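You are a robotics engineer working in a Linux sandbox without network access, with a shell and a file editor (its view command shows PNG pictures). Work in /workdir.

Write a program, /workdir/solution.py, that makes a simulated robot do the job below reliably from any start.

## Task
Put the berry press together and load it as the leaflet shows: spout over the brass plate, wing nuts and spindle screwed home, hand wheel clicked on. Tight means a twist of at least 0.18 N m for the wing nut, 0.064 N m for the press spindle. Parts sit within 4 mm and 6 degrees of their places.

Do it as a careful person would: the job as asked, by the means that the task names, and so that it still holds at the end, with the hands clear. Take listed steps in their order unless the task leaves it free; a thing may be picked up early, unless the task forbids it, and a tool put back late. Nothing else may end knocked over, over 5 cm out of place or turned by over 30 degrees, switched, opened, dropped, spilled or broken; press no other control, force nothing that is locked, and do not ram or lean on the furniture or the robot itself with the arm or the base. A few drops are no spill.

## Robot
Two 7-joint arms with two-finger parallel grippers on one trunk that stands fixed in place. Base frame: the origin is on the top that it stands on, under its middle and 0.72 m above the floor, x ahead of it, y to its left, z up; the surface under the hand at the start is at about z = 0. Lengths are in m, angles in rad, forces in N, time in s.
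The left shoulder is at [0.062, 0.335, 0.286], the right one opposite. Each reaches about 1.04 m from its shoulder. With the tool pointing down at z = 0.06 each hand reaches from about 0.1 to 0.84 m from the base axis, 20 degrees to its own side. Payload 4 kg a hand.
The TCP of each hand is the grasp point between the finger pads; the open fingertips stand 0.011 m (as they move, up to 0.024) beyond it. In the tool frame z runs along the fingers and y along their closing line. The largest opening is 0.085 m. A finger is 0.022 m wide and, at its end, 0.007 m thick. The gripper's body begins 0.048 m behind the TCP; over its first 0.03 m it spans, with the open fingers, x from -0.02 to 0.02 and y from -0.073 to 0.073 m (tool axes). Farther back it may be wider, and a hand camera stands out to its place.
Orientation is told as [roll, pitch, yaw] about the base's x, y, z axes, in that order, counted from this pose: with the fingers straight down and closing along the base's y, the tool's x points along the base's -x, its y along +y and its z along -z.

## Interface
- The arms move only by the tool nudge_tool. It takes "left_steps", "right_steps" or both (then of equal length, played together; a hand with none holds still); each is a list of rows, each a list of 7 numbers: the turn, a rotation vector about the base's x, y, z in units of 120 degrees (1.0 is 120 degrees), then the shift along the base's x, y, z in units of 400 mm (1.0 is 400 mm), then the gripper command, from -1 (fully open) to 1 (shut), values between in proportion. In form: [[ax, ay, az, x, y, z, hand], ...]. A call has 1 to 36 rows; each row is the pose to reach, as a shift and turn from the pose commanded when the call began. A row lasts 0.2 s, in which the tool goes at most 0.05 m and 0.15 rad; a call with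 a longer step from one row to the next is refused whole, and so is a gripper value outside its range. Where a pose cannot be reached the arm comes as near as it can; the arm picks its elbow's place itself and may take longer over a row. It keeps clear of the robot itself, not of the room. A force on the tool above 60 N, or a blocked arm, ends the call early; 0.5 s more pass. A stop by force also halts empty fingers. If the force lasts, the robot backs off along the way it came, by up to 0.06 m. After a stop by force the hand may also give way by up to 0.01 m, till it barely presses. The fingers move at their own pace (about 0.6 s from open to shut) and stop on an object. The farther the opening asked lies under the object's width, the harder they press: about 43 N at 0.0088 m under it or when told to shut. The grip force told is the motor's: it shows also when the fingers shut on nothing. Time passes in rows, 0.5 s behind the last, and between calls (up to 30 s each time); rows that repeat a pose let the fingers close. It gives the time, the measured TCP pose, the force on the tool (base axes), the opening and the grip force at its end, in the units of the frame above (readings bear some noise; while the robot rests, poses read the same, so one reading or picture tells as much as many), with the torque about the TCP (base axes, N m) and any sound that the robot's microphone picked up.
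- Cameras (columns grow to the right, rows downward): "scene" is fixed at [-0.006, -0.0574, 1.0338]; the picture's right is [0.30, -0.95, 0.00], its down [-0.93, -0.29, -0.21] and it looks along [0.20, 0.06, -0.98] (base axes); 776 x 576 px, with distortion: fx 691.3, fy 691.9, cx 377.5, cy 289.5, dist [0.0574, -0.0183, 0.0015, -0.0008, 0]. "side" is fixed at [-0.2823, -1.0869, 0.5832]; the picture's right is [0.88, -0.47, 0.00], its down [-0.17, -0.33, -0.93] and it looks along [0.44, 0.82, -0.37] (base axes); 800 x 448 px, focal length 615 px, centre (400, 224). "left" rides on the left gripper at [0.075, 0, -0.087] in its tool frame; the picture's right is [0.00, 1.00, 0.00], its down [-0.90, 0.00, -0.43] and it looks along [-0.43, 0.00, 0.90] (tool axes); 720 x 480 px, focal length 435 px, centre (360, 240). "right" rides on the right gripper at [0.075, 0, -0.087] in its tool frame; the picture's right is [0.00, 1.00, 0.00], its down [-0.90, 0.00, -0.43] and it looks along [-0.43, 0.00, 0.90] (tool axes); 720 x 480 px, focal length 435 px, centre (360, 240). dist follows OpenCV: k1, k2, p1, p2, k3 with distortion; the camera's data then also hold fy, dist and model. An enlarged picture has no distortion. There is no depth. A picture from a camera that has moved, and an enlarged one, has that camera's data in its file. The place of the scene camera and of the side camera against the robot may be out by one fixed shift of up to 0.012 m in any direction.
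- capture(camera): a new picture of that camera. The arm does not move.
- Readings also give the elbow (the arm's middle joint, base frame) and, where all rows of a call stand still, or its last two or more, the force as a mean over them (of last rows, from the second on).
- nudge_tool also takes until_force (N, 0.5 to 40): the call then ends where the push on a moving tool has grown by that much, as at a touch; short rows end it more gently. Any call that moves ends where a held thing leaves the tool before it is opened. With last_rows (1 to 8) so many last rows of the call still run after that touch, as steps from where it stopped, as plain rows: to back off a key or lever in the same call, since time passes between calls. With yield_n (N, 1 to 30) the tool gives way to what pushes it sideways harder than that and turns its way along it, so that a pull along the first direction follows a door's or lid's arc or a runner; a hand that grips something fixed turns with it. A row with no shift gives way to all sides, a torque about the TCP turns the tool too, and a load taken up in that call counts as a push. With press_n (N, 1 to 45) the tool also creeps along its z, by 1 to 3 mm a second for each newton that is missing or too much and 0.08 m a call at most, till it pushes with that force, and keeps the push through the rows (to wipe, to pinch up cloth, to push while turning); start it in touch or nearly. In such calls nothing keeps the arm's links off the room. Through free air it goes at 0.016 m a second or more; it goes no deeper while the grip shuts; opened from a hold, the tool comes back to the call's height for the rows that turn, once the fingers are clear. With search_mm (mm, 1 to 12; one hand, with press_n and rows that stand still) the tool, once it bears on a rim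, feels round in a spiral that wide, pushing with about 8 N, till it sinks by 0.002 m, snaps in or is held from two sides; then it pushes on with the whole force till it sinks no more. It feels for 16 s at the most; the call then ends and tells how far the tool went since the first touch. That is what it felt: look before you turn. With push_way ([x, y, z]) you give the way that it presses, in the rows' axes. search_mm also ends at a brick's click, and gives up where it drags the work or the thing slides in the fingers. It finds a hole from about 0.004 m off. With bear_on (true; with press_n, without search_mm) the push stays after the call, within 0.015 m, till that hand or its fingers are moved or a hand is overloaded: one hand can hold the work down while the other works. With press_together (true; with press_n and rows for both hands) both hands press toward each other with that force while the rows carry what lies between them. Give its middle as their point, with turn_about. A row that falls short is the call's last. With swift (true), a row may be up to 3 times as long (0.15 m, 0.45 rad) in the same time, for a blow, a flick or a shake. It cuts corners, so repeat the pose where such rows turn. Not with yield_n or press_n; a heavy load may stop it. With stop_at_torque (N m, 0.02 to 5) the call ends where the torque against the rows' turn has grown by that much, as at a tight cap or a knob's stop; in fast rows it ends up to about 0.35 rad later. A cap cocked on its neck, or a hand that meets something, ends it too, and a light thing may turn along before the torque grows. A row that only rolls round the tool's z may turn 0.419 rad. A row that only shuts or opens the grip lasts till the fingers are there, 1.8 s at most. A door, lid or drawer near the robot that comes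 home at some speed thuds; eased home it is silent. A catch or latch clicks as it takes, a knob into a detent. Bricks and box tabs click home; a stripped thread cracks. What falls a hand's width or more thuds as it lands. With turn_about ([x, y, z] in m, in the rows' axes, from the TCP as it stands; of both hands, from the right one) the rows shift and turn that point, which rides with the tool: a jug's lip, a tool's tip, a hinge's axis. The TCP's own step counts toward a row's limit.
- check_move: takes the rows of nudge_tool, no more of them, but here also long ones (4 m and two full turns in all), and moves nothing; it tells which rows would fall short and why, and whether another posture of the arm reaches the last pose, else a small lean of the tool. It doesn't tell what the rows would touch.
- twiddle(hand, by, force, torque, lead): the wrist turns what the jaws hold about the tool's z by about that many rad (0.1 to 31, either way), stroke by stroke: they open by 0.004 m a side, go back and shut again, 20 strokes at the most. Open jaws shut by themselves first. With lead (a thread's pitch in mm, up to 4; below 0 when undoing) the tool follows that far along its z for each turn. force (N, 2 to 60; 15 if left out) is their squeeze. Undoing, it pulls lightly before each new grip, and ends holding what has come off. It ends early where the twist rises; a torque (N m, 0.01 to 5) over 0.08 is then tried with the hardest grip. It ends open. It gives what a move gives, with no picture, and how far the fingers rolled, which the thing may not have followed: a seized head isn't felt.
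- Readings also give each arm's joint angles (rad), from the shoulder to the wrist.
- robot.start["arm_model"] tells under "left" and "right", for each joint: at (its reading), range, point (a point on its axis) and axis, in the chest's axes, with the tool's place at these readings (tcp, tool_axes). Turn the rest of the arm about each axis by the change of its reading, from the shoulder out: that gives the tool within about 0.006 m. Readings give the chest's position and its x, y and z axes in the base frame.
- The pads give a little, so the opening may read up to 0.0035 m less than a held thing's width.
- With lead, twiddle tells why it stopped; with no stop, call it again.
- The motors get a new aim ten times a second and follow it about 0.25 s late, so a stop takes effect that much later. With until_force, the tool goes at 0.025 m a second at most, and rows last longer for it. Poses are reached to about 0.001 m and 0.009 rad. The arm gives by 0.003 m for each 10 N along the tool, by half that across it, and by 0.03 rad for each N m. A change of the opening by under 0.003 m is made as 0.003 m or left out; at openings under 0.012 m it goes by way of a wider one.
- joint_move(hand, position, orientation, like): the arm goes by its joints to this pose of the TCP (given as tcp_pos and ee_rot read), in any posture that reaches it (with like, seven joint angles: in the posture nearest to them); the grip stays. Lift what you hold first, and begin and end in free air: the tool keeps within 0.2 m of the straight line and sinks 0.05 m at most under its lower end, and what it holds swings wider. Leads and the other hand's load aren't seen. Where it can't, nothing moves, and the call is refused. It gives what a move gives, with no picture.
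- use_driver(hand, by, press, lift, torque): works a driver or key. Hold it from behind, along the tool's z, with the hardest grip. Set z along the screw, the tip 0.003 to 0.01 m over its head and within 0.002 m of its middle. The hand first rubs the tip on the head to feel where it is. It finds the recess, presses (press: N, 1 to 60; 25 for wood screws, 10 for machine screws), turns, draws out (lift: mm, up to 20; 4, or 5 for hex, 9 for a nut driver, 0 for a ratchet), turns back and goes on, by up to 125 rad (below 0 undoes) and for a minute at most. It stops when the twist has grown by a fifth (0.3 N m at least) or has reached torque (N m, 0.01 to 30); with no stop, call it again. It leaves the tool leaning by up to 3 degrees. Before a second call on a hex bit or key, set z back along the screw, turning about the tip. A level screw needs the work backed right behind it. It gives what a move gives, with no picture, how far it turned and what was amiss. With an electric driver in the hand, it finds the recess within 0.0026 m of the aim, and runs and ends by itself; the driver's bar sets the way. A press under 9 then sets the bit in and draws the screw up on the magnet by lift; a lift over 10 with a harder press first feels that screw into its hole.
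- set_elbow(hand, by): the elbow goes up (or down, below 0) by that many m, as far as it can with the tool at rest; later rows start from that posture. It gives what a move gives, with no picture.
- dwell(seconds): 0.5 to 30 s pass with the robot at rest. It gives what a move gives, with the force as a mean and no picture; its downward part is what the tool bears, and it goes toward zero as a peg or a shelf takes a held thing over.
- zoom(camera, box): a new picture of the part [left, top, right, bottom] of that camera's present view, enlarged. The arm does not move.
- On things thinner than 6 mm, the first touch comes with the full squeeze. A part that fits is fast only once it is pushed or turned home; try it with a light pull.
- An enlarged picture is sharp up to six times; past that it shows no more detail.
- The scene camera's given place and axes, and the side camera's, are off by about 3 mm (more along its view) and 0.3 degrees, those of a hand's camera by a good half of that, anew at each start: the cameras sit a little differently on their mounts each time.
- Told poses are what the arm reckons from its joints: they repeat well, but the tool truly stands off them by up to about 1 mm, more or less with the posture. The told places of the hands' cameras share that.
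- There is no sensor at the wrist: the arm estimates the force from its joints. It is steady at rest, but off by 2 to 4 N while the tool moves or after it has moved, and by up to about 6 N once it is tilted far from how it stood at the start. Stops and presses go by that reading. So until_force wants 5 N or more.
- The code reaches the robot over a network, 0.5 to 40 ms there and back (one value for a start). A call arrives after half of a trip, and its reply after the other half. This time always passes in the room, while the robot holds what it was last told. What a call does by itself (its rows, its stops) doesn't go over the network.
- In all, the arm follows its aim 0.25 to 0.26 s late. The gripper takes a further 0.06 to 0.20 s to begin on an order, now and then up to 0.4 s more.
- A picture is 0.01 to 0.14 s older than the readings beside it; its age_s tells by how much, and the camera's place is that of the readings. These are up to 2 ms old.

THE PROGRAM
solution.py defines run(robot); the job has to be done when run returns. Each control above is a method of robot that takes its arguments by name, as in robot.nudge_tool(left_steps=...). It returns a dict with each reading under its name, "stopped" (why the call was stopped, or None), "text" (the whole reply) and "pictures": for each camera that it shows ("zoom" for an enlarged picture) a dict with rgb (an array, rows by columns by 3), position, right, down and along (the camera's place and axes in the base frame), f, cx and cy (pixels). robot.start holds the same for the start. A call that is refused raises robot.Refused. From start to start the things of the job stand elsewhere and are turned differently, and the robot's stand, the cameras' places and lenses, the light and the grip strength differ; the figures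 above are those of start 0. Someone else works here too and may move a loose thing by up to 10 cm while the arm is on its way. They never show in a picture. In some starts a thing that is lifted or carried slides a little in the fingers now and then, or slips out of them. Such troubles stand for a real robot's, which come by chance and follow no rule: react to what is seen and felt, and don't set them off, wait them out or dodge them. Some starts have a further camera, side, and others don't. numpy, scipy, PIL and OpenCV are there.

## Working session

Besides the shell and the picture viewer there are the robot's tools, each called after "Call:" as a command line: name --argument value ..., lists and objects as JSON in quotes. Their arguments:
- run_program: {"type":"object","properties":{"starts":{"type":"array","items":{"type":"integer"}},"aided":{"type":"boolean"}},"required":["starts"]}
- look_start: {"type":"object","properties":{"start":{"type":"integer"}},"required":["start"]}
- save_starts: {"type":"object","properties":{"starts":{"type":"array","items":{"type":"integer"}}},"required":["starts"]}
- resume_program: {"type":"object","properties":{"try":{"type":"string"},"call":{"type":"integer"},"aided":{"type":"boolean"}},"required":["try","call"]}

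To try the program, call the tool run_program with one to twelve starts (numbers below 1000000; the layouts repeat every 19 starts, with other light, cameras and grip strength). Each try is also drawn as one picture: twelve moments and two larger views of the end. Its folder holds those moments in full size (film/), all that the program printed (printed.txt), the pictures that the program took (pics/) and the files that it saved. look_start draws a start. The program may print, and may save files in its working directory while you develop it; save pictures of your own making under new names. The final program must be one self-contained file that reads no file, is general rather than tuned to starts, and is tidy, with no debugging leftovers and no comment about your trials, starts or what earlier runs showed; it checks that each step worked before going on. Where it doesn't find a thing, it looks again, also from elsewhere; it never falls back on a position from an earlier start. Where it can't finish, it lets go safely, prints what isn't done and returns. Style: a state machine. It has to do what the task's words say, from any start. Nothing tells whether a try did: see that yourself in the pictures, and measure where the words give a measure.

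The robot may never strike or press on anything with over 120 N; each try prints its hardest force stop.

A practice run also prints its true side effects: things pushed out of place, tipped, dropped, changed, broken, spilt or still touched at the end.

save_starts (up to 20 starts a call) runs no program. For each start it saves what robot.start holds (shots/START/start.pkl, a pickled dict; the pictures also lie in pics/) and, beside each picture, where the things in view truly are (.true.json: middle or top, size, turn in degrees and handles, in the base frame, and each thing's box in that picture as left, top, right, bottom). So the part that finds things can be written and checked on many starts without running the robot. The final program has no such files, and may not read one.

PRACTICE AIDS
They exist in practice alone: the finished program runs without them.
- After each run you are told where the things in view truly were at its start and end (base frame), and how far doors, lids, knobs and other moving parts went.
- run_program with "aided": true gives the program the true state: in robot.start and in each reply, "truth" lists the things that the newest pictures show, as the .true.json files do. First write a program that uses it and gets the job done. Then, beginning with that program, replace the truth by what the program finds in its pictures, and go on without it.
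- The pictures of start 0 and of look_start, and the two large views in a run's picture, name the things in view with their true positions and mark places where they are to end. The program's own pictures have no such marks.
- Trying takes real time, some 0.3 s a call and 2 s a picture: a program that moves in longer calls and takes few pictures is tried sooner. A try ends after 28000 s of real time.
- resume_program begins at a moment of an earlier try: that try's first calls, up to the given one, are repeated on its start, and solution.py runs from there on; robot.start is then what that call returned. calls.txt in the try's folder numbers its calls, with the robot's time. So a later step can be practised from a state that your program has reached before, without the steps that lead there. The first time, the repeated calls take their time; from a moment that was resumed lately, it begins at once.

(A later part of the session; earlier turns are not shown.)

Call:
run_program --starts '[0,7]' --aided true

```text
start 0: the program ran to its end; ended at 88 s after 102 calls; force stops 0; side effects: none; picture: runs/006_start0/film.png
truly, at the start (base frame, m): press foot middle [0.298, -0.034, 0.07], turned -92.0 degrees; juice pan middle [0.364, 0.184, 0.022], turned 174.0 degrees; strainer plate middle [0.209, 0.131, 0.015], turned -17.0 degrees; slatted cage middle [0.215, 0.292, 0.04], turned 26.0 degrees; berry pouch middle [0.214, -0.212, 0.025], turned 1.0 degrees; press plate middle [0.168, -0.3, 0.012], turned -87.0 degrees; thrust block middle [0.244, -0.31, 0.021], turned 135.0 degrees; press yoke middle [0.392, -0.249, 0.019], turned 172.0 degrees; wing nut middle [0.313, -0.422, 0.02], turned 4.0 degrees; wing nut middle [0.392, -0.19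, 0.01], turned -52.0 degrees; press spindle middle [0.476, -0.336, 0.017], turned -22.0 degrees; hand wheel middle [0.486, 0.251, 0.019], turned 1.0 degrees; right berry press parts board middle [0.344, -0.315, 0.019], turned -103.0 degrees; berry press leaflet middle [0.623, -0.021, 0.133], turned -90.0 degrees; left berry press parts board middle [0.355, 0.239, 0.005], turned -88.0 degrees
truly, at the end (base frame, m): press foot middle [0.298, -0.034, 0.07], turned -92.0 degrees; juice pan middle [0.364, 0.184, 0.022], turned 174.0 degrees; strainer plate middle [0.209, 0.131, 0.015], turned -17.0 degrees; slatted cage middle [0.215, 0.292, 0.04], turned 26.0 degrees; berry pouch middle [0.214, -0.212, 0.025], turned 1.0 degrees; press plate middle [0.168, -0.3, 0.012], turned -87.0 degrees; thrust block middle [0.244, -0.31, 0.021], turned 135.0 degrees; press yoke middle [0.392, -0.249, 0.019], turned 172.0 degrees; wing nut middle [0.313, -0.422, 0.02], turned 4.0 degrees; wing nut middle [0.392, -0.19, 0.01], turned -52.0 degrees; press spindle middle [0.476, -0.336, 0.017], turned -22.0 degrees; hand wheel middle [0.486, 0.251, 0.019], turned 1.0 degrees; right berry press parts board middle [0.344, -0.315, 0.019], turned -103.0 degrees; left berry press parts board middle [0.355, 0.239, 0.005], turned -88.0 degrees
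  # 2 check_move ['left hand would fall short: row 33, 34, 35, 36 (row 33: joint 6, 7 at its end (1 is at the shoulder); short by 0.005 m and 2.409 rad; another posture of the arm reaches the last pose)']
  # 3 check_move ['left hand would fall short: row 32, 33, 34, 35, 36 (row 32: joint 6, 7 at its end (1 is at the shoulder); short by 0.006 m and 2.531 rad; another posture of the arm reaches the last pose)']
[-0.25   0.192  0.148  1.41  -0.031  1.541  0.047]
  # 7 check_move ['right hand would fall short: row 33, 34, 35, 36 (row 33: joint 6, 7 at its end (1 is at the shoulder); short by 0.003 m and 2.478 rad; another posture of the arm reaches the last pose)']
  # 8 check_move ['right hand would fall short: row 32, 33, 34, 35, 36 (row 32: joint 6, 7 at its end (1 is at the shoulder); short by 0.003 m and 2.583 rad; another posture of the arm reaches the last pose)']
[-0.25   0.192  0.148  1.408 -0.03   1.543  0.045]
True [0.3 0.1 1.5] tilt 0.1 yaw 0.2
True
True
True
press foot 17 [ 0.042  0.295 -0.881  1.574  0.23   1.374 -0.597]
juice pan 17 [-0.41   0.386 -0.791  2.126  0.387  0.78  -0.278]
strainer plate 34 [ 0.     0.517 -0.874  2.154  0.426  0.956 -0.461]
slatted cage 52 [-0.279  0.585 -0.801  2.068  0.508  1.265 -0.159]
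hand wheel 17 [-0.492  0.634 -0.752  1.827  0.546  0.895 -0.164]
True [-0.3 -1.1  1.5] tilt 0.1 yaw -0.0
True
True
True
press foot 1 [ 0.63   0.492 -0.792  1.311  0.346  1.478 -1.042]
berry pouch 37 [ 0.145  0.668 -0.78   1.974  0.199  1.136 -0.691]
press plate 37 [-0.023  0.569 -0.78   2.262  0.229  0.97  -0.6  ]
thrust block 37 [-0.101  0.625 -0.731  2.059  0.281  1.143 -0.476]
press yoke 1 [-0.159  0.33  -0.866  1.974  0.307  0.972 -0.506]
wing nut 18 [-0.565  0.452 -0.66   2.115  0.311  0.955 -0.298]
wing nut 0 [ 0.162  0.506 -0.597  2.011  0.419  0.747 -1.011]
press spindle 0 [-0.276  0.538 -0.613  1.927  0.419  0.805 -0.567]
real 81.32644987106323 cpu 3.777350654 2

start 7: the program ran to its end; ended at 88 s after 99 calls; force stops 0; side effects: none; picture: runs/006_start7/film.png
truly, at the start (base frame, m): press foot middle [0.344, 0.129, 0.07], turned -111.0 degrees; juice pan middle [0.352, 0.378, 0.022], turned 56.0 degrees; strainer plate middle [0.197, 0.32, 0.014], turned -177.0 degrees; slatted cage middle [0.171, 0.468, 0.036], turned 35.0 degrees; berry pouch middle [0.2, -0.04, 0.024], turned 54.0 degrees; press plate middle [0.221, -0.263, 0.022], turned -165.0 degrees; thrust block middle [0.203, -0.179, 0.016], turned -169.0 degrees; press yoke middle [0.342, -0.145, 0.019], turned -90.0 degrees; wing nut middle [0.291, -0.003, 0.007], turned -157.0 degrees; wing nut middle [0.39, -0.014, 0.01], turned 161.0 degrees; press spindle middle [0.588, -0.154, 0.012], turned -18.0 degrees; hand wheel middle [0.364, 0.514, 0.019], turned 151.0 degrees; left berry press parts board middle [0.349, 0.408, 0.005], turned -83.0 degrees; right berry press parts board middle [0.357, -0.145, 0.019], turned -90.0 degrees; berry press leaflet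 middle [0.616, 0.162, 0.133], turned -90.0 degrees
truly, at the end (base frame, m): press foot middle [0.344, 0.129, 0.07], turned -111.0 degrees; juice pan middle [0.352, 0.378, 0.022], turned 56.0 degrees; strainer plate middle [0.197, 0.32, 0.014], turned -177.0 degrees; slatted cage middle [0.171, 0.468, 0.036], turned 35.0 degrees; berry pouch middle [0.2, -0.04, 0.024], turned 54.0 degrees; press plate middle [0.221, -0.263, 0.022], turned -165.0 degrees; thrust block middle [0.203, -0.179, 0.016], turned -169.0 degrees; press yoke middle [0.342, -0.145, 0.019], turned -90.0 degrees; wing nut middle [0.291, -0.003, 0.007], turned -157.0 degrees; wing nut middle [0.39, -0.014, 0.01], turned 161.0 degrees; press spindle middle [0.588, -0.154, 0.012], turned -18.0 degrees; hand wheel middle [0.364, 0.514, 0.019], turned 151.0 degrees; left berry press parts board middle [0.349, 0.408, 0.005], turned -83.0 degrees
[ 0.127  0.206  0.634  1.426 -0.124  1.546  0.152]
  # 5 check_move ['right hand would fall short: row 33, 34, 35, 36 (row 33: joint 6, 7 at its end (1 is at the shoulder); short by 0.007 m and 2.391 rad; another posture of the arm reaches the last pose)']
  # 6 check_move ['right hand would fall short: row 32, 33, 34, 35, 36 (row 32: joint 6, 7 at its end (1 is at the shoulder); short by 0.006 m and 2.513 rad; another posture of the arm reaches the last pose)']
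[-0.258  0.192  0.136  1.41  -0.028  1.539  0.044]
True [-0.8 -0.4 -1.6] tilt 0.2 yaw -0.2
True
True
True
press foot 0 [ 0.239  0.01  -0.002  1.801 -0.005  1.328 -0.243]
juice pan 0 [-0.276  0.236  0.182  2.208 -0.065  0.705  0.503]
strainer plate 36 [-0.065  0.457  0.173  2.208  0.044  0.998  0.202]
slatted cage 37 [-0.517  0.48   0.38   2.053  0.101  1.093  0.482]
hand wheel 1 [-0.567  0.377  0.25   2.082 -0.143  0.698  0.562]
True [-1.1  0.5 -1.2] tilt 0.2 yaw 0.0
True
True
True
press foot 3 [ 0.918  0.754 -0.827  0.887  0.531  1.674 -0.482]
berry pouch 20 [ 0.661  0.667 -0.806  1.817  0.34   1.068 -0.897]
press plate 38 [ 0.161  0.637 -0.834  2.101  0.335  1.143 -0.538]
thrust block 38 [ 0.393  0.724 -0.813  1.943  0.29   1.176 -0.674]
press yoke 2 [ 0.101  0.346 -0.972  1.995  0.344  0.969 -0.543]
wing nut 2 [ 0.632  0.609 -0.738  1.918  0.557  0.827 -0.97 ]
wing nut 3 [ 0.347  0.679 -0.853  1.857  0.644  0.909 -0.461]
press spindle 3 [-0.094  0.805 -0.846  1.6    0.675  1.042  0.099]
real 82.89040637016296 cpu 3.699270712 2
```

```bash
cd /workdir && ls -la . src dev runs && cat src/00_head.py src/10_shape.py
```

```text
.:
total 84
drwxr-xr-x  9 agent agent  4096 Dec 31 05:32 .
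drwxr-xr-x 22 root  root   4096 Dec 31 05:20 ..
drwxr-xr-x  2 agent agent  4096 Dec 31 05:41 dev
drwxr-xr-x  2 agent agent  4096 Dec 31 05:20 pics
drwxr-xr-x  8 agent agent  4096 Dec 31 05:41 runs
drwxr-xr-x 22 agent agent  4096 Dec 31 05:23 shots
-rw-r--r--  1 agent agent 43528 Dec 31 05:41 solution.py
drwxr-xr-x  2 agent agent  4096 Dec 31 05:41 src
drwxr-xr-x  3 agent agent  4096 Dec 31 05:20 start0
drwxr-xr-x  2 agent agent  4096 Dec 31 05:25 view

dev:
total 60
drwxr-xr-x 2 agent agent 4096 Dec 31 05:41 .
drwxr-xr-x 9 agent agent 4096 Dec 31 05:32 ..
-rw-r--r-- 1 agent agent 2594 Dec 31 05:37 bundle.py
-rw-r--r-- 1 agent agent  287 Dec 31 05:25 common.py
-rw-r--r-- 1 agent agent 1036 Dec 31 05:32 core.py
-rw-r--r-- 1 agent agent 1212 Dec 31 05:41 debug.py
-rw-r--r-- 1 agent agent 1398 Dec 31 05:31 e1.py
-rw-r--r-- 1 agent agent 6107 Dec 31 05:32 geo.py
-rw-r--r-- 1 agent agent 3738 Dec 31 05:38 geodefs.py
-rw-r--r-- 1 agent agent 3442 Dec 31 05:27 lib0.py
-rw-r--r-- 1 agent agent 2588 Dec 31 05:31 m1.py
-rw-r--r-- 1 agent agent  754 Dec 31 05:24 mont.py
-rw-r--r-- 1 agent agent 1258 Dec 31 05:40 t.py
-rw-r--r-- 1 agent agent  883 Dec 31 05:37 t2.py

runs:
total 32
drwxr-xr-x 8 agent agent 4096 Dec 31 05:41 .
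drwxr-xr-x 9 agent agent 4096 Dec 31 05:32 ..
drwxr-xr-x 4 agent agent 4096 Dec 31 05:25 002_start14
drwxr-xr-x 4 agent agent 4096 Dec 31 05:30 003_start12
drwxr-xr-x 4 agent agent 4096 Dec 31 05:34 004_start8
drwxr-xr-x 4 agent agent 4096 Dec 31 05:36 005_start8
drwxr-xr-x 4 agent agent 4096 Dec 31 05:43 006_start0
drwxr-xr-x 4 agent agent 4096 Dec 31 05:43 006_start7

src:
total 60
drwxr-xr-x 2 agent agent  4096 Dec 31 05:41 .
drwxr-xr-x 9 agent agent  4096 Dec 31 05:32 ..
-rw-r--r-- 1 agent agent  2016 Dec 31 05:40 00_head.py
-rw-r--r-- 1 agent agent  6422 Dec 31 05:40 10_shape.py
-rw-r--r-- 1 agent agent  6643 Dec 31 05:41 12_parts.py
-rw-r--r-- 1 agent agent  8565 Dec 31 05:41 20_view.py
-rw-r--r-- 1 agent agent 16814 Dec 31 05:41 30_arm.py
"""Put the berry press together and load it, in the order of the leaflet."""

import functools
import itertools

import cv2
import numpy as np
from scipy.spatial import ConvexHull
from scipy.spatial.transform import Rotation

cv2.setNumThreads(1)

MM = 0.001
DEG = np.pi / 180
X, Y, Z = np.eye(3)
HANDS = ("left", "right")
OTHER = {"left": "right", "right": "left"}


# ----------------------------------------------------------------------------
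# Poses (4 x 4 matrices, in metres)
# ----------------------------------------------------------------------------

def unit(v):
    v = np.asarray(v, float)
    return v / np.maximum(np.linalg.norm(v, axis=-1, keepdims=True), 1e-12)


def rot(vector):
    return Rotation.from_rotvec(vector).as_matrix()


def rotvec(matrix):
    return Rotation.from_matrix(matrix[..., :3, :3]).as_rotvec()


def pose(position=(0, 0, 0), axes=np.eye(3)):
    position, axes = np.asarray(position, float), np.asarray(axes, float)
    out = np.zeros(np.broadcast_shapes(position.shape[:-1], axes.shape[:-2]) + (4, 4))
    out[..., :3, :3], out[..., :3, 3], out[..., 3, 3] = axes, position, 1
    return out


def turn(vector):
    return pose(axes=rot(vector))


def inv(frame):
    return np.linalg.inv(frame)


def apply(frame, points):
    """Points given in `frame`, told in the frame's parent; frames may be stacked."""
    points = np.asarray(points)
    if points.ndim == 1:
        return frame[..., :3, :3] @ points + frame[..., :3, 3]
    return points @ np.swapaxes(frame[..., :3, :3], -1, -2) + frame[..., None, :3, 3]


def angle(a, b):
    return np.arccos(np.clip(np.sum(unit(a) * unit(b), -1), -1, 1))


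def swing(a, b):
    """The rotation vector of the shortest turn from direction a to direction b."""
    return unit(np.cross(a, b)) * angle(a, b)[..., None]


def wrap(a):
    return (a + np.pi) % (2 * np.pi) - np.pi


def heading(v):
    return np.arctan2(v[..., 1], v[..., 0])


def compass(a):
    return np.stack([np.cos(a), np.sin(a), np.zeros_like(a)], -1)


# ----------------------------------------------------------------------------
# Models of the things: their sharp edges and their solid bodies
# ----------------------------------------------------------------------------

class Shape:
    """Edges to look for, and solids that hide edges or stand in the way. Built in mm.

    A rounded shape shows its edges only where they make its outline.
    """

    def __init__(self, spacing, rounded=False):
        self.spacing, self.rounded = spacing, rounded
        self.points = np.zeros((0, 3))
        self.tangents = np.zeros((0, 3))
        self.flanks = np.zeros(0)
        self.tubes = []
        self.hulls = []
        self.facets = []
        self.corners = np.zeros((0, 3))

    def _edge(self, points, tangents, flank=0.0):
        self.points = np.vstack([self.points, points * MM])
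        self.tangents = np.vstack([self.tangents, np.broadcast_to(unit(tangents), points.shape)])
        self.flanks = np.r_[self.flanks, np.full(len(points), flank * MM)]
        return self

    def _solid(self, corners):
        self.corners = np.vstack([self.corners, corners * MM])
        self.centre = (self.corners.min(0) + self.corners.max(0)) / 2
        self.radius = np.linalg.norm(self.corners - self.centre, axis=1).max()
        return self

    def ring(self, r, z, x=0, y=0):
        a = np.linspace(0, 2 * np.pi, max(12, int(2 * np.pi * r / self.spacing)), endpoint=False)
        return self._edge(r * compass(a) + [x, y, z], compass(a + np.pi / 2))

    def line(self, a, b, flank=0.0):
        a, b = np.asarray(a, float), np.asarray(b, float)
        count = max(1, round(np.linalg.norm(b - a) / self.spacing))
        return self._edge(a + np.outer((np.arange(count) + 0.5) / count, b - a), b - a, flank)

    def loop(self, corners):
        for a, b in zip(corners, np.roll(corners, 1, 0)):
            self.line(a, b)
        return self

    def frame(self, xs, ys, z):
        return self.loop([(xs[0], ys[0], z), (xs[1], ys[0], z), (xs[1], ys[1], z), (xs[0], ys[1], z)])

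    def wall(self, r, z0, z1, x=0, y=0):
        """The two outlines of a cylinder, which shift with the place of the eye."""
        return self.line((x, y, z0), (x, y, z1), r).line((x, y, z0), (x, y, z1), -r)

    def tube(self, r, z0, z1, bore=0, x=0, y=0):
        self.tubes.append([v * MM for v in (r, z0, z1, bore, x, y)])
        rim = r * compass(np.arange(24) * 15 * DEG)
        return self._solid(np.vstack([rim + [x, y, z0], rim + [x, y, z1]]))

    def hull(self, corners):
        corners = np.asarray(corners, float)
        hull = ConvexHull(corners * MM)
        self.hulls.append(np.unique(hull.equations.round(6) + 0.0, axis=0).astype(np.float32))
        self.facets.extend(hull.points[hull.simplices])
        return self._solid(corners)

    def box(self, xs, ys, zs):
        return self.hull(list(itertools.product(xs, ys, zs)))

    def surface(self):
        """Points spread over the solids."""
        step, found = max(self.spacing, 3) * MM, []
        for r, z0, z1, bore, x, y in self.tubes:
            circles = [(r, z) for z in np.linspace(z0, z1, int((z1 - z0) / step) + 2)]
            circles += itertools.product(np.arange(bore, r, step), (z0, z1))
            found += [a * compass(np.linspace(0, 2 * np.pi, int(2 * np.pi * a / step) + 2)) + [x, y, z]
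                      for a, z in circles]
        for facet in self.facets:
            n = int(np.linalg.norm(facet - np.roll(facet, 1, 0), axis=1).max() / step) + 1
            found.append(np.array([(i, j, n - i - j) for i in range(n + 1) for j in range(n + 1 - i)]) @ facet / n)
        found = np.vstack([self.corners] + found)
        return found[np.unique(np.round(found / step), axis=0, return_index=True)[1]]

    def edges(self, eyes, pick):
        """The picked edge points as seen from each eye: eyes by points by 3."""
        way = eyes[:, None] - self.points[pick]
        side = unit(np.stack([-way[..., 1], way[..., 0], np.zeros(way.shape[:2])], -1))
        return self.points[pick] + side * self.flanks[pick, None]

    def hides(self, points, eyes, graze=0.0008):
        """Whether the line of sight from each point to its eye runs through a solid."""
        way = unit(eyes[:, None] - points).astype(np.float32) + np.float32(1e-7)
        points = points.astype(np.float32)
        hidden = np.zeros(points.shape[:2], bool)
        flat = way[..., 0] ** 2 + way[..., 1] ** 2
        skin, begin = 0.3 * graze, -1 if self.rounded else 0
        for r, z0, z1, bore, x, y in self.tubes:
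            a, b = (z0 + skin - points[..., 2]) / way[..., 2], (z1 - skin - points[..., 2]) / way[..., 2]
            px, py = points[..., 0] - x, points[..., 1] - y
            mid = -(px * way[..., 0] + py * way[..., 1]) / flat
            miss = px ** 2 + py ** 2 - mid ** 2 * flat
            half = np.sqrt(np.maximum((r - skin) ** 2 - miss, 0) / flat)
            enter = np.maximum(np.maximum(np.minimum(a, b), mid - half), begin)
            leave = np.minimum(np.maximum(a, b), mid + half)
            depth = leave - enter
            if bore:
                half = np.sqrt(np.maximum((bore + skin) ** 2 - miss, 0) / flat)
                depth -= np.maximum(np.minimum(leave, mid + half) - np.maximum(enter, mid - half), 0)
            hidden |= depth > graze
        for planes in self.hulls:
            slope = planes[:, :3] @ way.reshape(-1, 3).T + np.float32(1e-9)
            reach = -(planes[:, :3] @ points.reshape(-1, 3).T + planes[:, 3:] + skin) / slope
            enter = np.where(slope < 0, reach, begin).max(0)
            leave = np.where(slope > 0, reach, 1).min(0)
            hidden |= (leave - enter > graze).reshape(hidden.shape)
        return hidden

    def distance(self, points):
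        """About how far each point is outside the solids; below zero inside."""
        best = np.full(len(points), np.inf)
        for r, z0, z1, bore, x, y in self.tubes:
            radial = np.hypot(points[:, 0] - x, points[:, 1] - y)
            a = np.maximum(radial - r, bore - radial) if bore else radial - r
            b = np.maximum(z0 - points[:, 2], points[:, 2] - z1)
            best = np.minimum(best, np.where((a > 0) & (b > 0), np.hypot(a, b), np.maximum(a, b)))
        for planes in self.hulls:
            best = np.minimum(best, (planes[:, :3] @ points.T + planes[:, 3:]).max(0))
        return best
```

```bash
cd /workdir && cat src/12_parts.py src/20_view.py
```

```text
POST = 69            # mm from the middle of the press to each post
FLIP = rot(X * np.pi)


def foot_shape():
    """The origin is under the middle of the ring; the brass plate lies toward -y."""
    s = Shape(3).box((-86, 86), (-74, 60), (0, 12.6)).tube(55.8, 12, 19.6, bore=52)
    s.ring(55.8, 19.5).ring(52, 19.8).frame((-32.4, 32.4), (-70, -57.6), 13.3)
    s.frame((-85.8, 85.8), (-73.5, 59.4), 12.3)
    for x in (-POST, POST):
        s.tube(7.5, 12, 112.2, x=x).wall(7.55, 20, 112, x=x).ring(7.55, 112.2, x=x)
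        s.tube(4, 112, 138.3, x=x).wall(4.05, 114, 137, x=x).ring(3.1, 139.1, x=x)
    return s


def pan_shape():
    """The spout points toward -y."""
    s = Shape(2).tube(50.8, 0, 23.9, bore=47.5).tube(50.8, 0, 3.5).box((-8.6, 8.6), (-76, -50), (9, 11))
    s.ring(50.8, 23.9).ring(47.5, 23.8).ring(50.9, 1).wall(50.9, 2, 23)
    s.spacing = 1
    for side in (-1, 1):
        s.box((6.4 * side, 8.6 * side), (-76, -50), (9, 21.2))
        for x, z in ((8.6, 21.2), (6.4, 21.2), (8.6, 9)):
            s.line((x * side, -52, z), (x * side, -76, z))
    return s.line((-8, -76.2, 10.3), (8, -76.2, 10.3))


def strainer_shape():
    s = Shape(2).tube(46, 0, 4).tube(28.7, 3, 12.6).tube(27.2, 12, 14)
    return s.ring(46, 4).ring(46, 0).ring(28.7, 4).ring(28.7, 12.6).ring(27.2, 14)


def cage_shape():
    s = Shape(2).tube(36, 0, 60, bore=30.5).wall(36.4, 1, 59)
    for z in (0, 60):
        s.ring(35.8, z).ring(30.5, z)
    for z in (7, 15, 45, 53):
        s.ring(36.6, z)
    return s


def pouch_shape():
    s = Shape(1.5, rounded=True).tube(26.6, 5, 31).tube(24.6, 1.4, 34.6).tube(21, 0, 36).wall(26.8, 6, 30)
    for r, z in ((26.6, 5), (24.6, 1.4), (21, 0)):
        s.ring(r, z).ring(r, 36 - z)
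    return s


def plate_shape():
    s = Shape(1.5).tube(29, 0, 10).tube(7, 9, 22.4).tube(5.6, 22, 24).ring(29, 10).ring(29, 0).wall(29, 0, 10)
    s.spacing = 0.8
    return s.ring(7, 22.4).ring(5.6, 24).wall(7, 11, 22)


def block_shape():
    s = Shape(1).tube(17, 0, 16, bore=8).tube(17, 15, 21.1).tube(16, 21, 22).wall(17, 0, 21)
    return s.ring(9, 22.3).ring(16, 22.1).ring(17, 21.1).ring(17, 15.6).ring(17, 0).ring(8, 0)


def yoke_shape():
    s = Shape(2.5).box((-84, 84), (-14, 14), (0, 11.8)).tube(12.6, 11, 17.4, bore=6.6)
    s.frame((-84, 84), (-14, 14), 11.8).frame((-84, 84), (-14, 14), 0)
    s.spacing = 1
    for z in (0, 11.8):
        s.ring(5, z, x=POST).ring(5, z, x=-POST)
    return s.ring(12.6, 17.4).ring(6.6, 17.3).ring(7.4, 18).ring(6.6, 0)


def nut_shape():
    """The wings stand along x."""
    s = Shape(0.8).tube(8, 0, 9.6, bore=4.3).wall(8, 1, 9).ring(8, 9.5).ring(8, 0.5)
    s.ring(4.3, 9.5).ring(5, 10.1).ring(4.3, 0.4)
    wing = [(8.2, 2.2), (11.7, 3.3), (17.8, 9.9), (17.9, 17.6), (13.4, 19), (6.9, 10.9)]
    for side in (-1, 1):
        s.hull([(side * x, y, z) for x, z in wing for y in (-1.85, 1.85)])
        for y, ((x0, z0), (x1, z1)) in itertools.product((-1.85, 1.85), zip(wing, wing[1:])):
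            s.line((side * x0, y, z0), (side * x1, y, z1))
        for x, z in wing[2:5]:
            s.line((side * x, -1.6, z), (side * x, 1.6, z))
    return s


def spindle_shape():
    s = Shape(0.8).tube(5.7, 1, 43).tube(13.9, 42.5, 55.3).tube(4.8, 55, 67.5)
    s.wall(5.7, 2, 38).wall(14, 43, 55).wall(4.8, 57, 66)
    return s.ring(4.1, -0.3).ring(14, 43).ring(13.9, 55.1).ring(3.5, 68)


def wheel_shape():
    s = Shape(1.5).tube(29, 2.5, 10.5, bore=22.9).tube(27, 0.5, 12.5, bore=22.9).tube(11, 0, 15.5)
    s.ring(29, 10.5).ring(29, 2.5).wall(29, 3, 10).ring(11, 15.5).ring(5.5, 0)
    return s.ring(27, 12.5).ring(22.9, 12.5).ring(27, 0.5).ring(22.9, 0.5)


def board_shape():
    return Shape(5).box((-140, 140), (-120, 120), (0, 10)).frame((-140, 140), (-120, 120), 10)


def socket_shape():
    """The wooden socket on one of the boards."""
    s = Shape(1.5).tube(14, 0, 27.8, bore=7).wall(14, 1, 27)
    return s.ring(14, 27.6).ring(7, 27.7).ring(14, 0)


def leaflet_shape():
    """A sheet that leans back on its stand, facing -x."""
    sheet = [(-96, -210, 7), (-96, 210, 7), (53, 210, 264), (53, -210, 264)]
    return Shape(8).hull(sheet + list(itertools.product((-96, 97), (-210, 210), (0,)))).loop(sheet)


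def mast_shape():
    """The robot's own mast, between the arms."""
    s = Shape(10).tube(60, 0, 90).box((-120, 90), (-35, 35), (80, 125))
    return s.hull([(x + dx, y, z) for x, z in ((0, 100), (-150, 800)) for dx in (-30, 30) for y in (-30, 30)])


def finger_reach(gap):
    """How far the fingertips stand beyond the TCP at an opening, both in mm."""
    return np.sqrt(57.5 ** 2 - (gap / 2 - 5.5) ** 2) - 33


def pad_shape(gap):
    """The edges of the two finger pads that the hand's own camera sees."""
    s, tip, inner = Shape(0.5), finger_reach(gap) + 0.8, gap * 0.504
    for side in (-1, 1):
        face, seam, back = side * inner, side * (inner + 1.5), side * (inner + 6.65)
        s.box((-10, 10), (face, back), (tip - 35, tip - 3))
        for x, y in ((11, seam), (11, back), (-11, face)):
            s.line((x, y, tip - 5), (x, y, tip - 36))
        s.line((10.3, face, tip - 2.4), (10.3, back, tip - 2.4)).line((11, seam, tip - 37.5), (11, back, tip - 37.5))
        s.line((6, face, tip), (-6, face, tip))
    return s


@functools.lru_cache(None)
def finger_shape(gap):
    """Both fingers with their links, in the tool's axes, at an opening in whole mm."""
    s, tip, y = Shape(3), finger_reach(gap), gap / 2
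    heel = (61 + 0.1 * gap, -68 - 0.3 * gap)
    outlines = [
        (11, [(y, tip), (y + 7, tip), (y + 7, tip - 38), (y, tip - 38)]),
        (8, [(y + 7, tip - 6), (y + 13, tip - 6), (y + 13, tip - 38), (y + 7, tip - 38)]),
        (19.5, [(y, tip - 38), (y + 14, tip - 36), (6, -80), (20, -80)]),
        (13.5, [(y + 13, tip - 36), (y + 28, tip - 43), (y + 32, tip - 50), heel, (heel[0], heel[1] + 9), (30, -88)]),
    ]
    for side, (half, outline) in itertools.product((-1, 1), outlines):
        s.hull([(x, side * a, b) for a, b in outline for x in (-half, half)])
    return s


def palm_shape():
    """The rest of the hand with its cameras, and the wrist, in the tool's axes."""
    s = Shape(9).hull([(x, side * y, z) for x in (-18, 18) for side in (-1, 1)
                       for y, z in ((20, -48), (43, -80), (38, -105))])
    s.tube(39, -250, -104).tube(46, -355, -250).box((-55, -30), (-18, 18), (-121, -83))
    return s.box((36, 100), (-18, 18), (-125, -83)).box((33, 81), (-46, 46), (-168, -138))


PALM = palm_shape()
MAST = mast_shape()
COLUMN = Shape(10).tube(52, 0, 160).tube(72, 150, 335)
UPPER_ARM = Shape(25).tube(60, 0, 465)
FOREARM = Shape(25).tube(52, 0, 315)


# ----------------------------------------------------------------------------
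# Pictures, and fitting the models to them
# ----------------------------------------------------------------------------

class Picture:
    """One picture with its sharp edges, sorted by their direction for quick look-up."""

    BINS = 12

    def __init__(self, data):
        self.f, self.cx, self.cy = data["f"], data["cx"] - 0.5, data["cy"] - 0.5
        self.rgb = np.ascontiguousarray(data["rgb"], np.uint8)
        self.height, self.width = self.rgb.shape[:2]
        self._find_edges()
        self._nearest = None

    def shrunk(self, by):
        """A smaller copy, in which threads and knurls melt into plain outlines."""
        rows, cols = self.height // by, self.width // by
        rgb = cv2.resize(self.rgb[:rows * by, :cols * by], (cols, rows), interpolation=cv2.INTER_AREA)
        return Picture({"rgb": rgb, "f": self.f / by, "cx": (self.cx + 0.5) / by, "cy": (self.cy + 0.5) / by})

    def _find_edges(self):
        image = np.sqrt(self.rgb.astype(np.float32) + 30) * 22

        def gradient(sigma):
            soft = cv2.GaussianBlur(image, (0, 0), sigma)
            return cv2.Sobel(soft, -1, 1, 0, scale=1 / 8), cv2.Sobel(soft, -1, 0, 1, scale=1 / 8)

        def total(channels):
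            return channels[..., 0] + channels[..., 1] + channels[..., 2]

        (gx, gy), (wide_x, wide_y) = gradient(0.9), gradient(3.0)
        xx, xy, yy = total(gx * gx), total(gx * gy), total(gy * gy)
        strength = np.sqrt((xx + yy) / 2 + np.hypot((xx - yy) / 2, xy))
        sine, cosine, energy = (cv2.GaussianBlur(v, (0, 0), 1.3) for v in (2 * xy, xx - yy, xx + yy))
        across = 0.5 * np.arctan2(sine, cosine)
        nx, ny = np.cos(across), np.sin(across)
        sharp = np.sqrt(total(((gx - wide_x) * nx[..., None] + (gy - wide_y) * ny[..., None]) ** 2))
        v, u = np.indices(strength.shape, dtype=np.float32)
        ahead = cv2.remap(strength, u + nx, v + ny, cv2.INTER_LINEAR)
        behind = cv2.remap(strength, u - nx, v - ny, cv2.INTER_LINEAR)
        grain = max(0.3, np.percentile(sharp[::3, ::3], 40))
        keep = (strength >= ahead) & (strength > behind) & (sharp > 2 * grain) & (sharp > 0.3 * strength)
        keep &= (strength > 2.2 * grain) & (np.hypot(sine, cosine) > 0.55 * energy)
        keep &= strength > 0.2 * cv2.dilate(strength, np.ones((9, 9), np.uint8))
        keep[:3] = keep[-3:] = keep[:, :3] = keep[:, -3:] = False
        count, chain = cv2.connectedComponents(keep.astype(np.uint8))
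        keep &= (np.bincount(chain[keep], sharp[keep] / grain - 2, count) > 14)[chain]
        shift = 0.5 * (ahead - behind)[keep] / (2 * strength - ahead - behind)[keep]
        self.normals = np.column_stack([nx[keep], ny[keep]])
        self.edges = np.column_stack([u[keep], v[keep]]) + shift[:, None] * self.normals
        self.normals = np.vstack([[1, 0], self.normals]).astype(np.float32)[:65535]
        self.edges = np.vstack([[-9999, -9999], self.edges]).astype(np.float32)[:65535]

    def nearest(self, u, v, across):
        """For each place, the index of the nearest edge point whose normal is about `across`."""
        if self._nearest is None:
            self._nearest = np.zeros((self.BINS, self.height, self.width), np.uint16)
            cols, rows = np.round(self.edges).astype(int).T
            for k in range(self.BINS):
                alike = np.abs(self.normals[1:] @ compass(k * np.pi / self.BINS)[:2]) > np.cos(17 * DEG)
                index = np.flatnonzero(alike) + 1
                if len(index):
                    empty = np.ones((self.height, self.width), np.uint8)
                    empty[rows[index], cols[index]] = 0
                    _, label = cv2.distanceTransformWithLabels(empty, cv2.DIST_L2, 5, labelType=cv2.DIST_LABEL_PIXEL)
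                    table = np.zeros(label.max() + 1, np.uint16)
                    table[label[rows[index], cols[index]]] = index
                    self._nearest[k] = table[label]
        return self._nearest[np.round(across * self.BINS / np.pi).astype(int) % self.BINS,
                             np.clip(v + 0.5, 0, self.height - 1).astype(int),
                             np.clip(u + 0.5, 0, self.width - 1).astype(int)]


class View:
    """A picture, its camera's pose in some frame, and what blocks its sight there."""

    def __init__(self, picture, camera, blockers=()):
        self.picture, self.camera, self.blockers = picture, camera, list(blockers)
        self.eye = camera[:3, 3]

    def within(self, frame):
        """The same view, told in the axes of `frame`."""
        back = inv(frame)
        return View(self.picture, back @ self.camera, [(shape, back @ at) for shape, at in self.blockers])

    def project(self, points):
        p, local = self.picture, (points - self.eye) @ self.camera[:3, :3]
        depth = np.maximum(local[..., 2], 0.005)
        return p.cx + p.f * local[..., 0] / depth, p.cy + p.f * local[..., 1] / depth, depth

    def shows(self, u, v, border=3):
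        return (u > border) & (v > border) & (u < self.picture.width - border) & (v < self.picture.height - border)

    def rays(self, u, v):
        p = self.picture
        return np.stack([(u - p.cx) / p.f, (v - p.cy) / p.f, np.ones_like(u)], -1) @ self.camera[:3, :3].T

    def sight(self, shape, poses, pick):
        """The picked edge points of the shape at each pose, in its own axes, and which are in sight."""
        eyes = apply(inv(poses), self.eye)
        points = shape.edges(eyes, pick)
        clear = ~shape.hides(points, eyes)
        for blocker, at in self.blockers:
            clear &= ~blocker.hides(apply(inv(at) @ poses, points), apply(inv(at), self.eye)[None])
        return points, clear

    def match(self, points, tangents):
        """Pair model points with picture edges: the edges' planes of sight, the distances, a pixel's size."""
        p = self.picture
        u, v, depth = self.project(points)
        t = tangents @ self.camera[:3, :3]
        du, dv = t[..., 0] - t[..., 2] * (u - p.cx) / p.f, t[..., 1] - t[..., 2] * (v - p.cy) / p.f
        index = p.nearest(u, v, np.arctan2(du, -dv))
        (eu, ev), (nu, nv) = p.edges.T[:, index], p.normals.T[:, index]
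        planes = np.stack([nu, nv, -(nu * (eu - p.cx) + nv * (ev - p.cy)) / p.f], -1) @ self.camera[:3, :3].T
        across, along = (u - eu) * nu + (v - ev) * nv, (v - ev) * nu - (u - eu) * nv
        pixel = depth / p.f
        return planes, np.hypot(across, np.maximum(np.abs(along) - 1, 0)) * pixel, pixel, self.shows(u, v)


def fit(shape, poses, views, widths, samples=10 ** 6, free=(1, 1, 1, 1, 1, 1)):
    """Pull each pose onto the edges in the views, with ever narrower `widths` (mm) of attraction.

    `free` tells which turns and shifts about x, y and z are allowed. Gives the poses and, for
    each, the share of its visible edges that the pictures bear out.
    """
    pick = np.unique(np.linspace(0, len(shape.points) - 1, min(samples, len(shape.points))).astype(int))
    poses, free = poses.copy(), np.asarray(free, float)
    for step, width in enumerate([*widths, widths[-1]]):
        if step % 4 == 0 or step == len(widths):
            sights = [view.sight(shape, poses, pick) for view in views]
        centre = apply(poses, shape.centre)
        tangents = shape.tangents[pick] @ np.swapaxes(poses[:, :3, :3], 1, 2)
        normal, pull = np.zeros((len(poses), 6, 6)), np.zeros((len(poses), 6, 1))
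        found, expected = np.zeros((2, len(poses)))
        for view, (local, clear) in zip(views, sights):
            points = apply(poses, local)
            planes, apart, pixel, shown = view.match(points, tangents)
            weight = (clear & shown) / (1 + (apart / np.maximum(width * MM, 1.5 * pixel)) ** 2) ** 2
            rows = np.concatenate([np.cross(points - centre[:, None], planes) / shape.radius, planes], -1) * free
            weighted = np.swapaxes(rows * weight[..., None], 1, 2)
            normal += weighted @ rows
            pull -= weighted @ np.sum(planes * (points - view.eye), -1, keepdims=True)
            found += weight.sum(1)
            expected += (clear & shown).sum(1)
        if step == len(widths):
            return poses, found / np.maximum(expected, 0.15 * len(pick))
        change = np.linalg.solve(normal + np.eye(6) * (0.002 * width * found + 1e-3)[:, None, None], pull)[..., 0]
        poses[:, :3, :3] = rot(change[:, :3] / shape.radius) @ poses[:, :3, :3]
        poses[:, :3, 3] = centre + change[:, 3:] - poses[:, :3, :3] @ shape.centre
```

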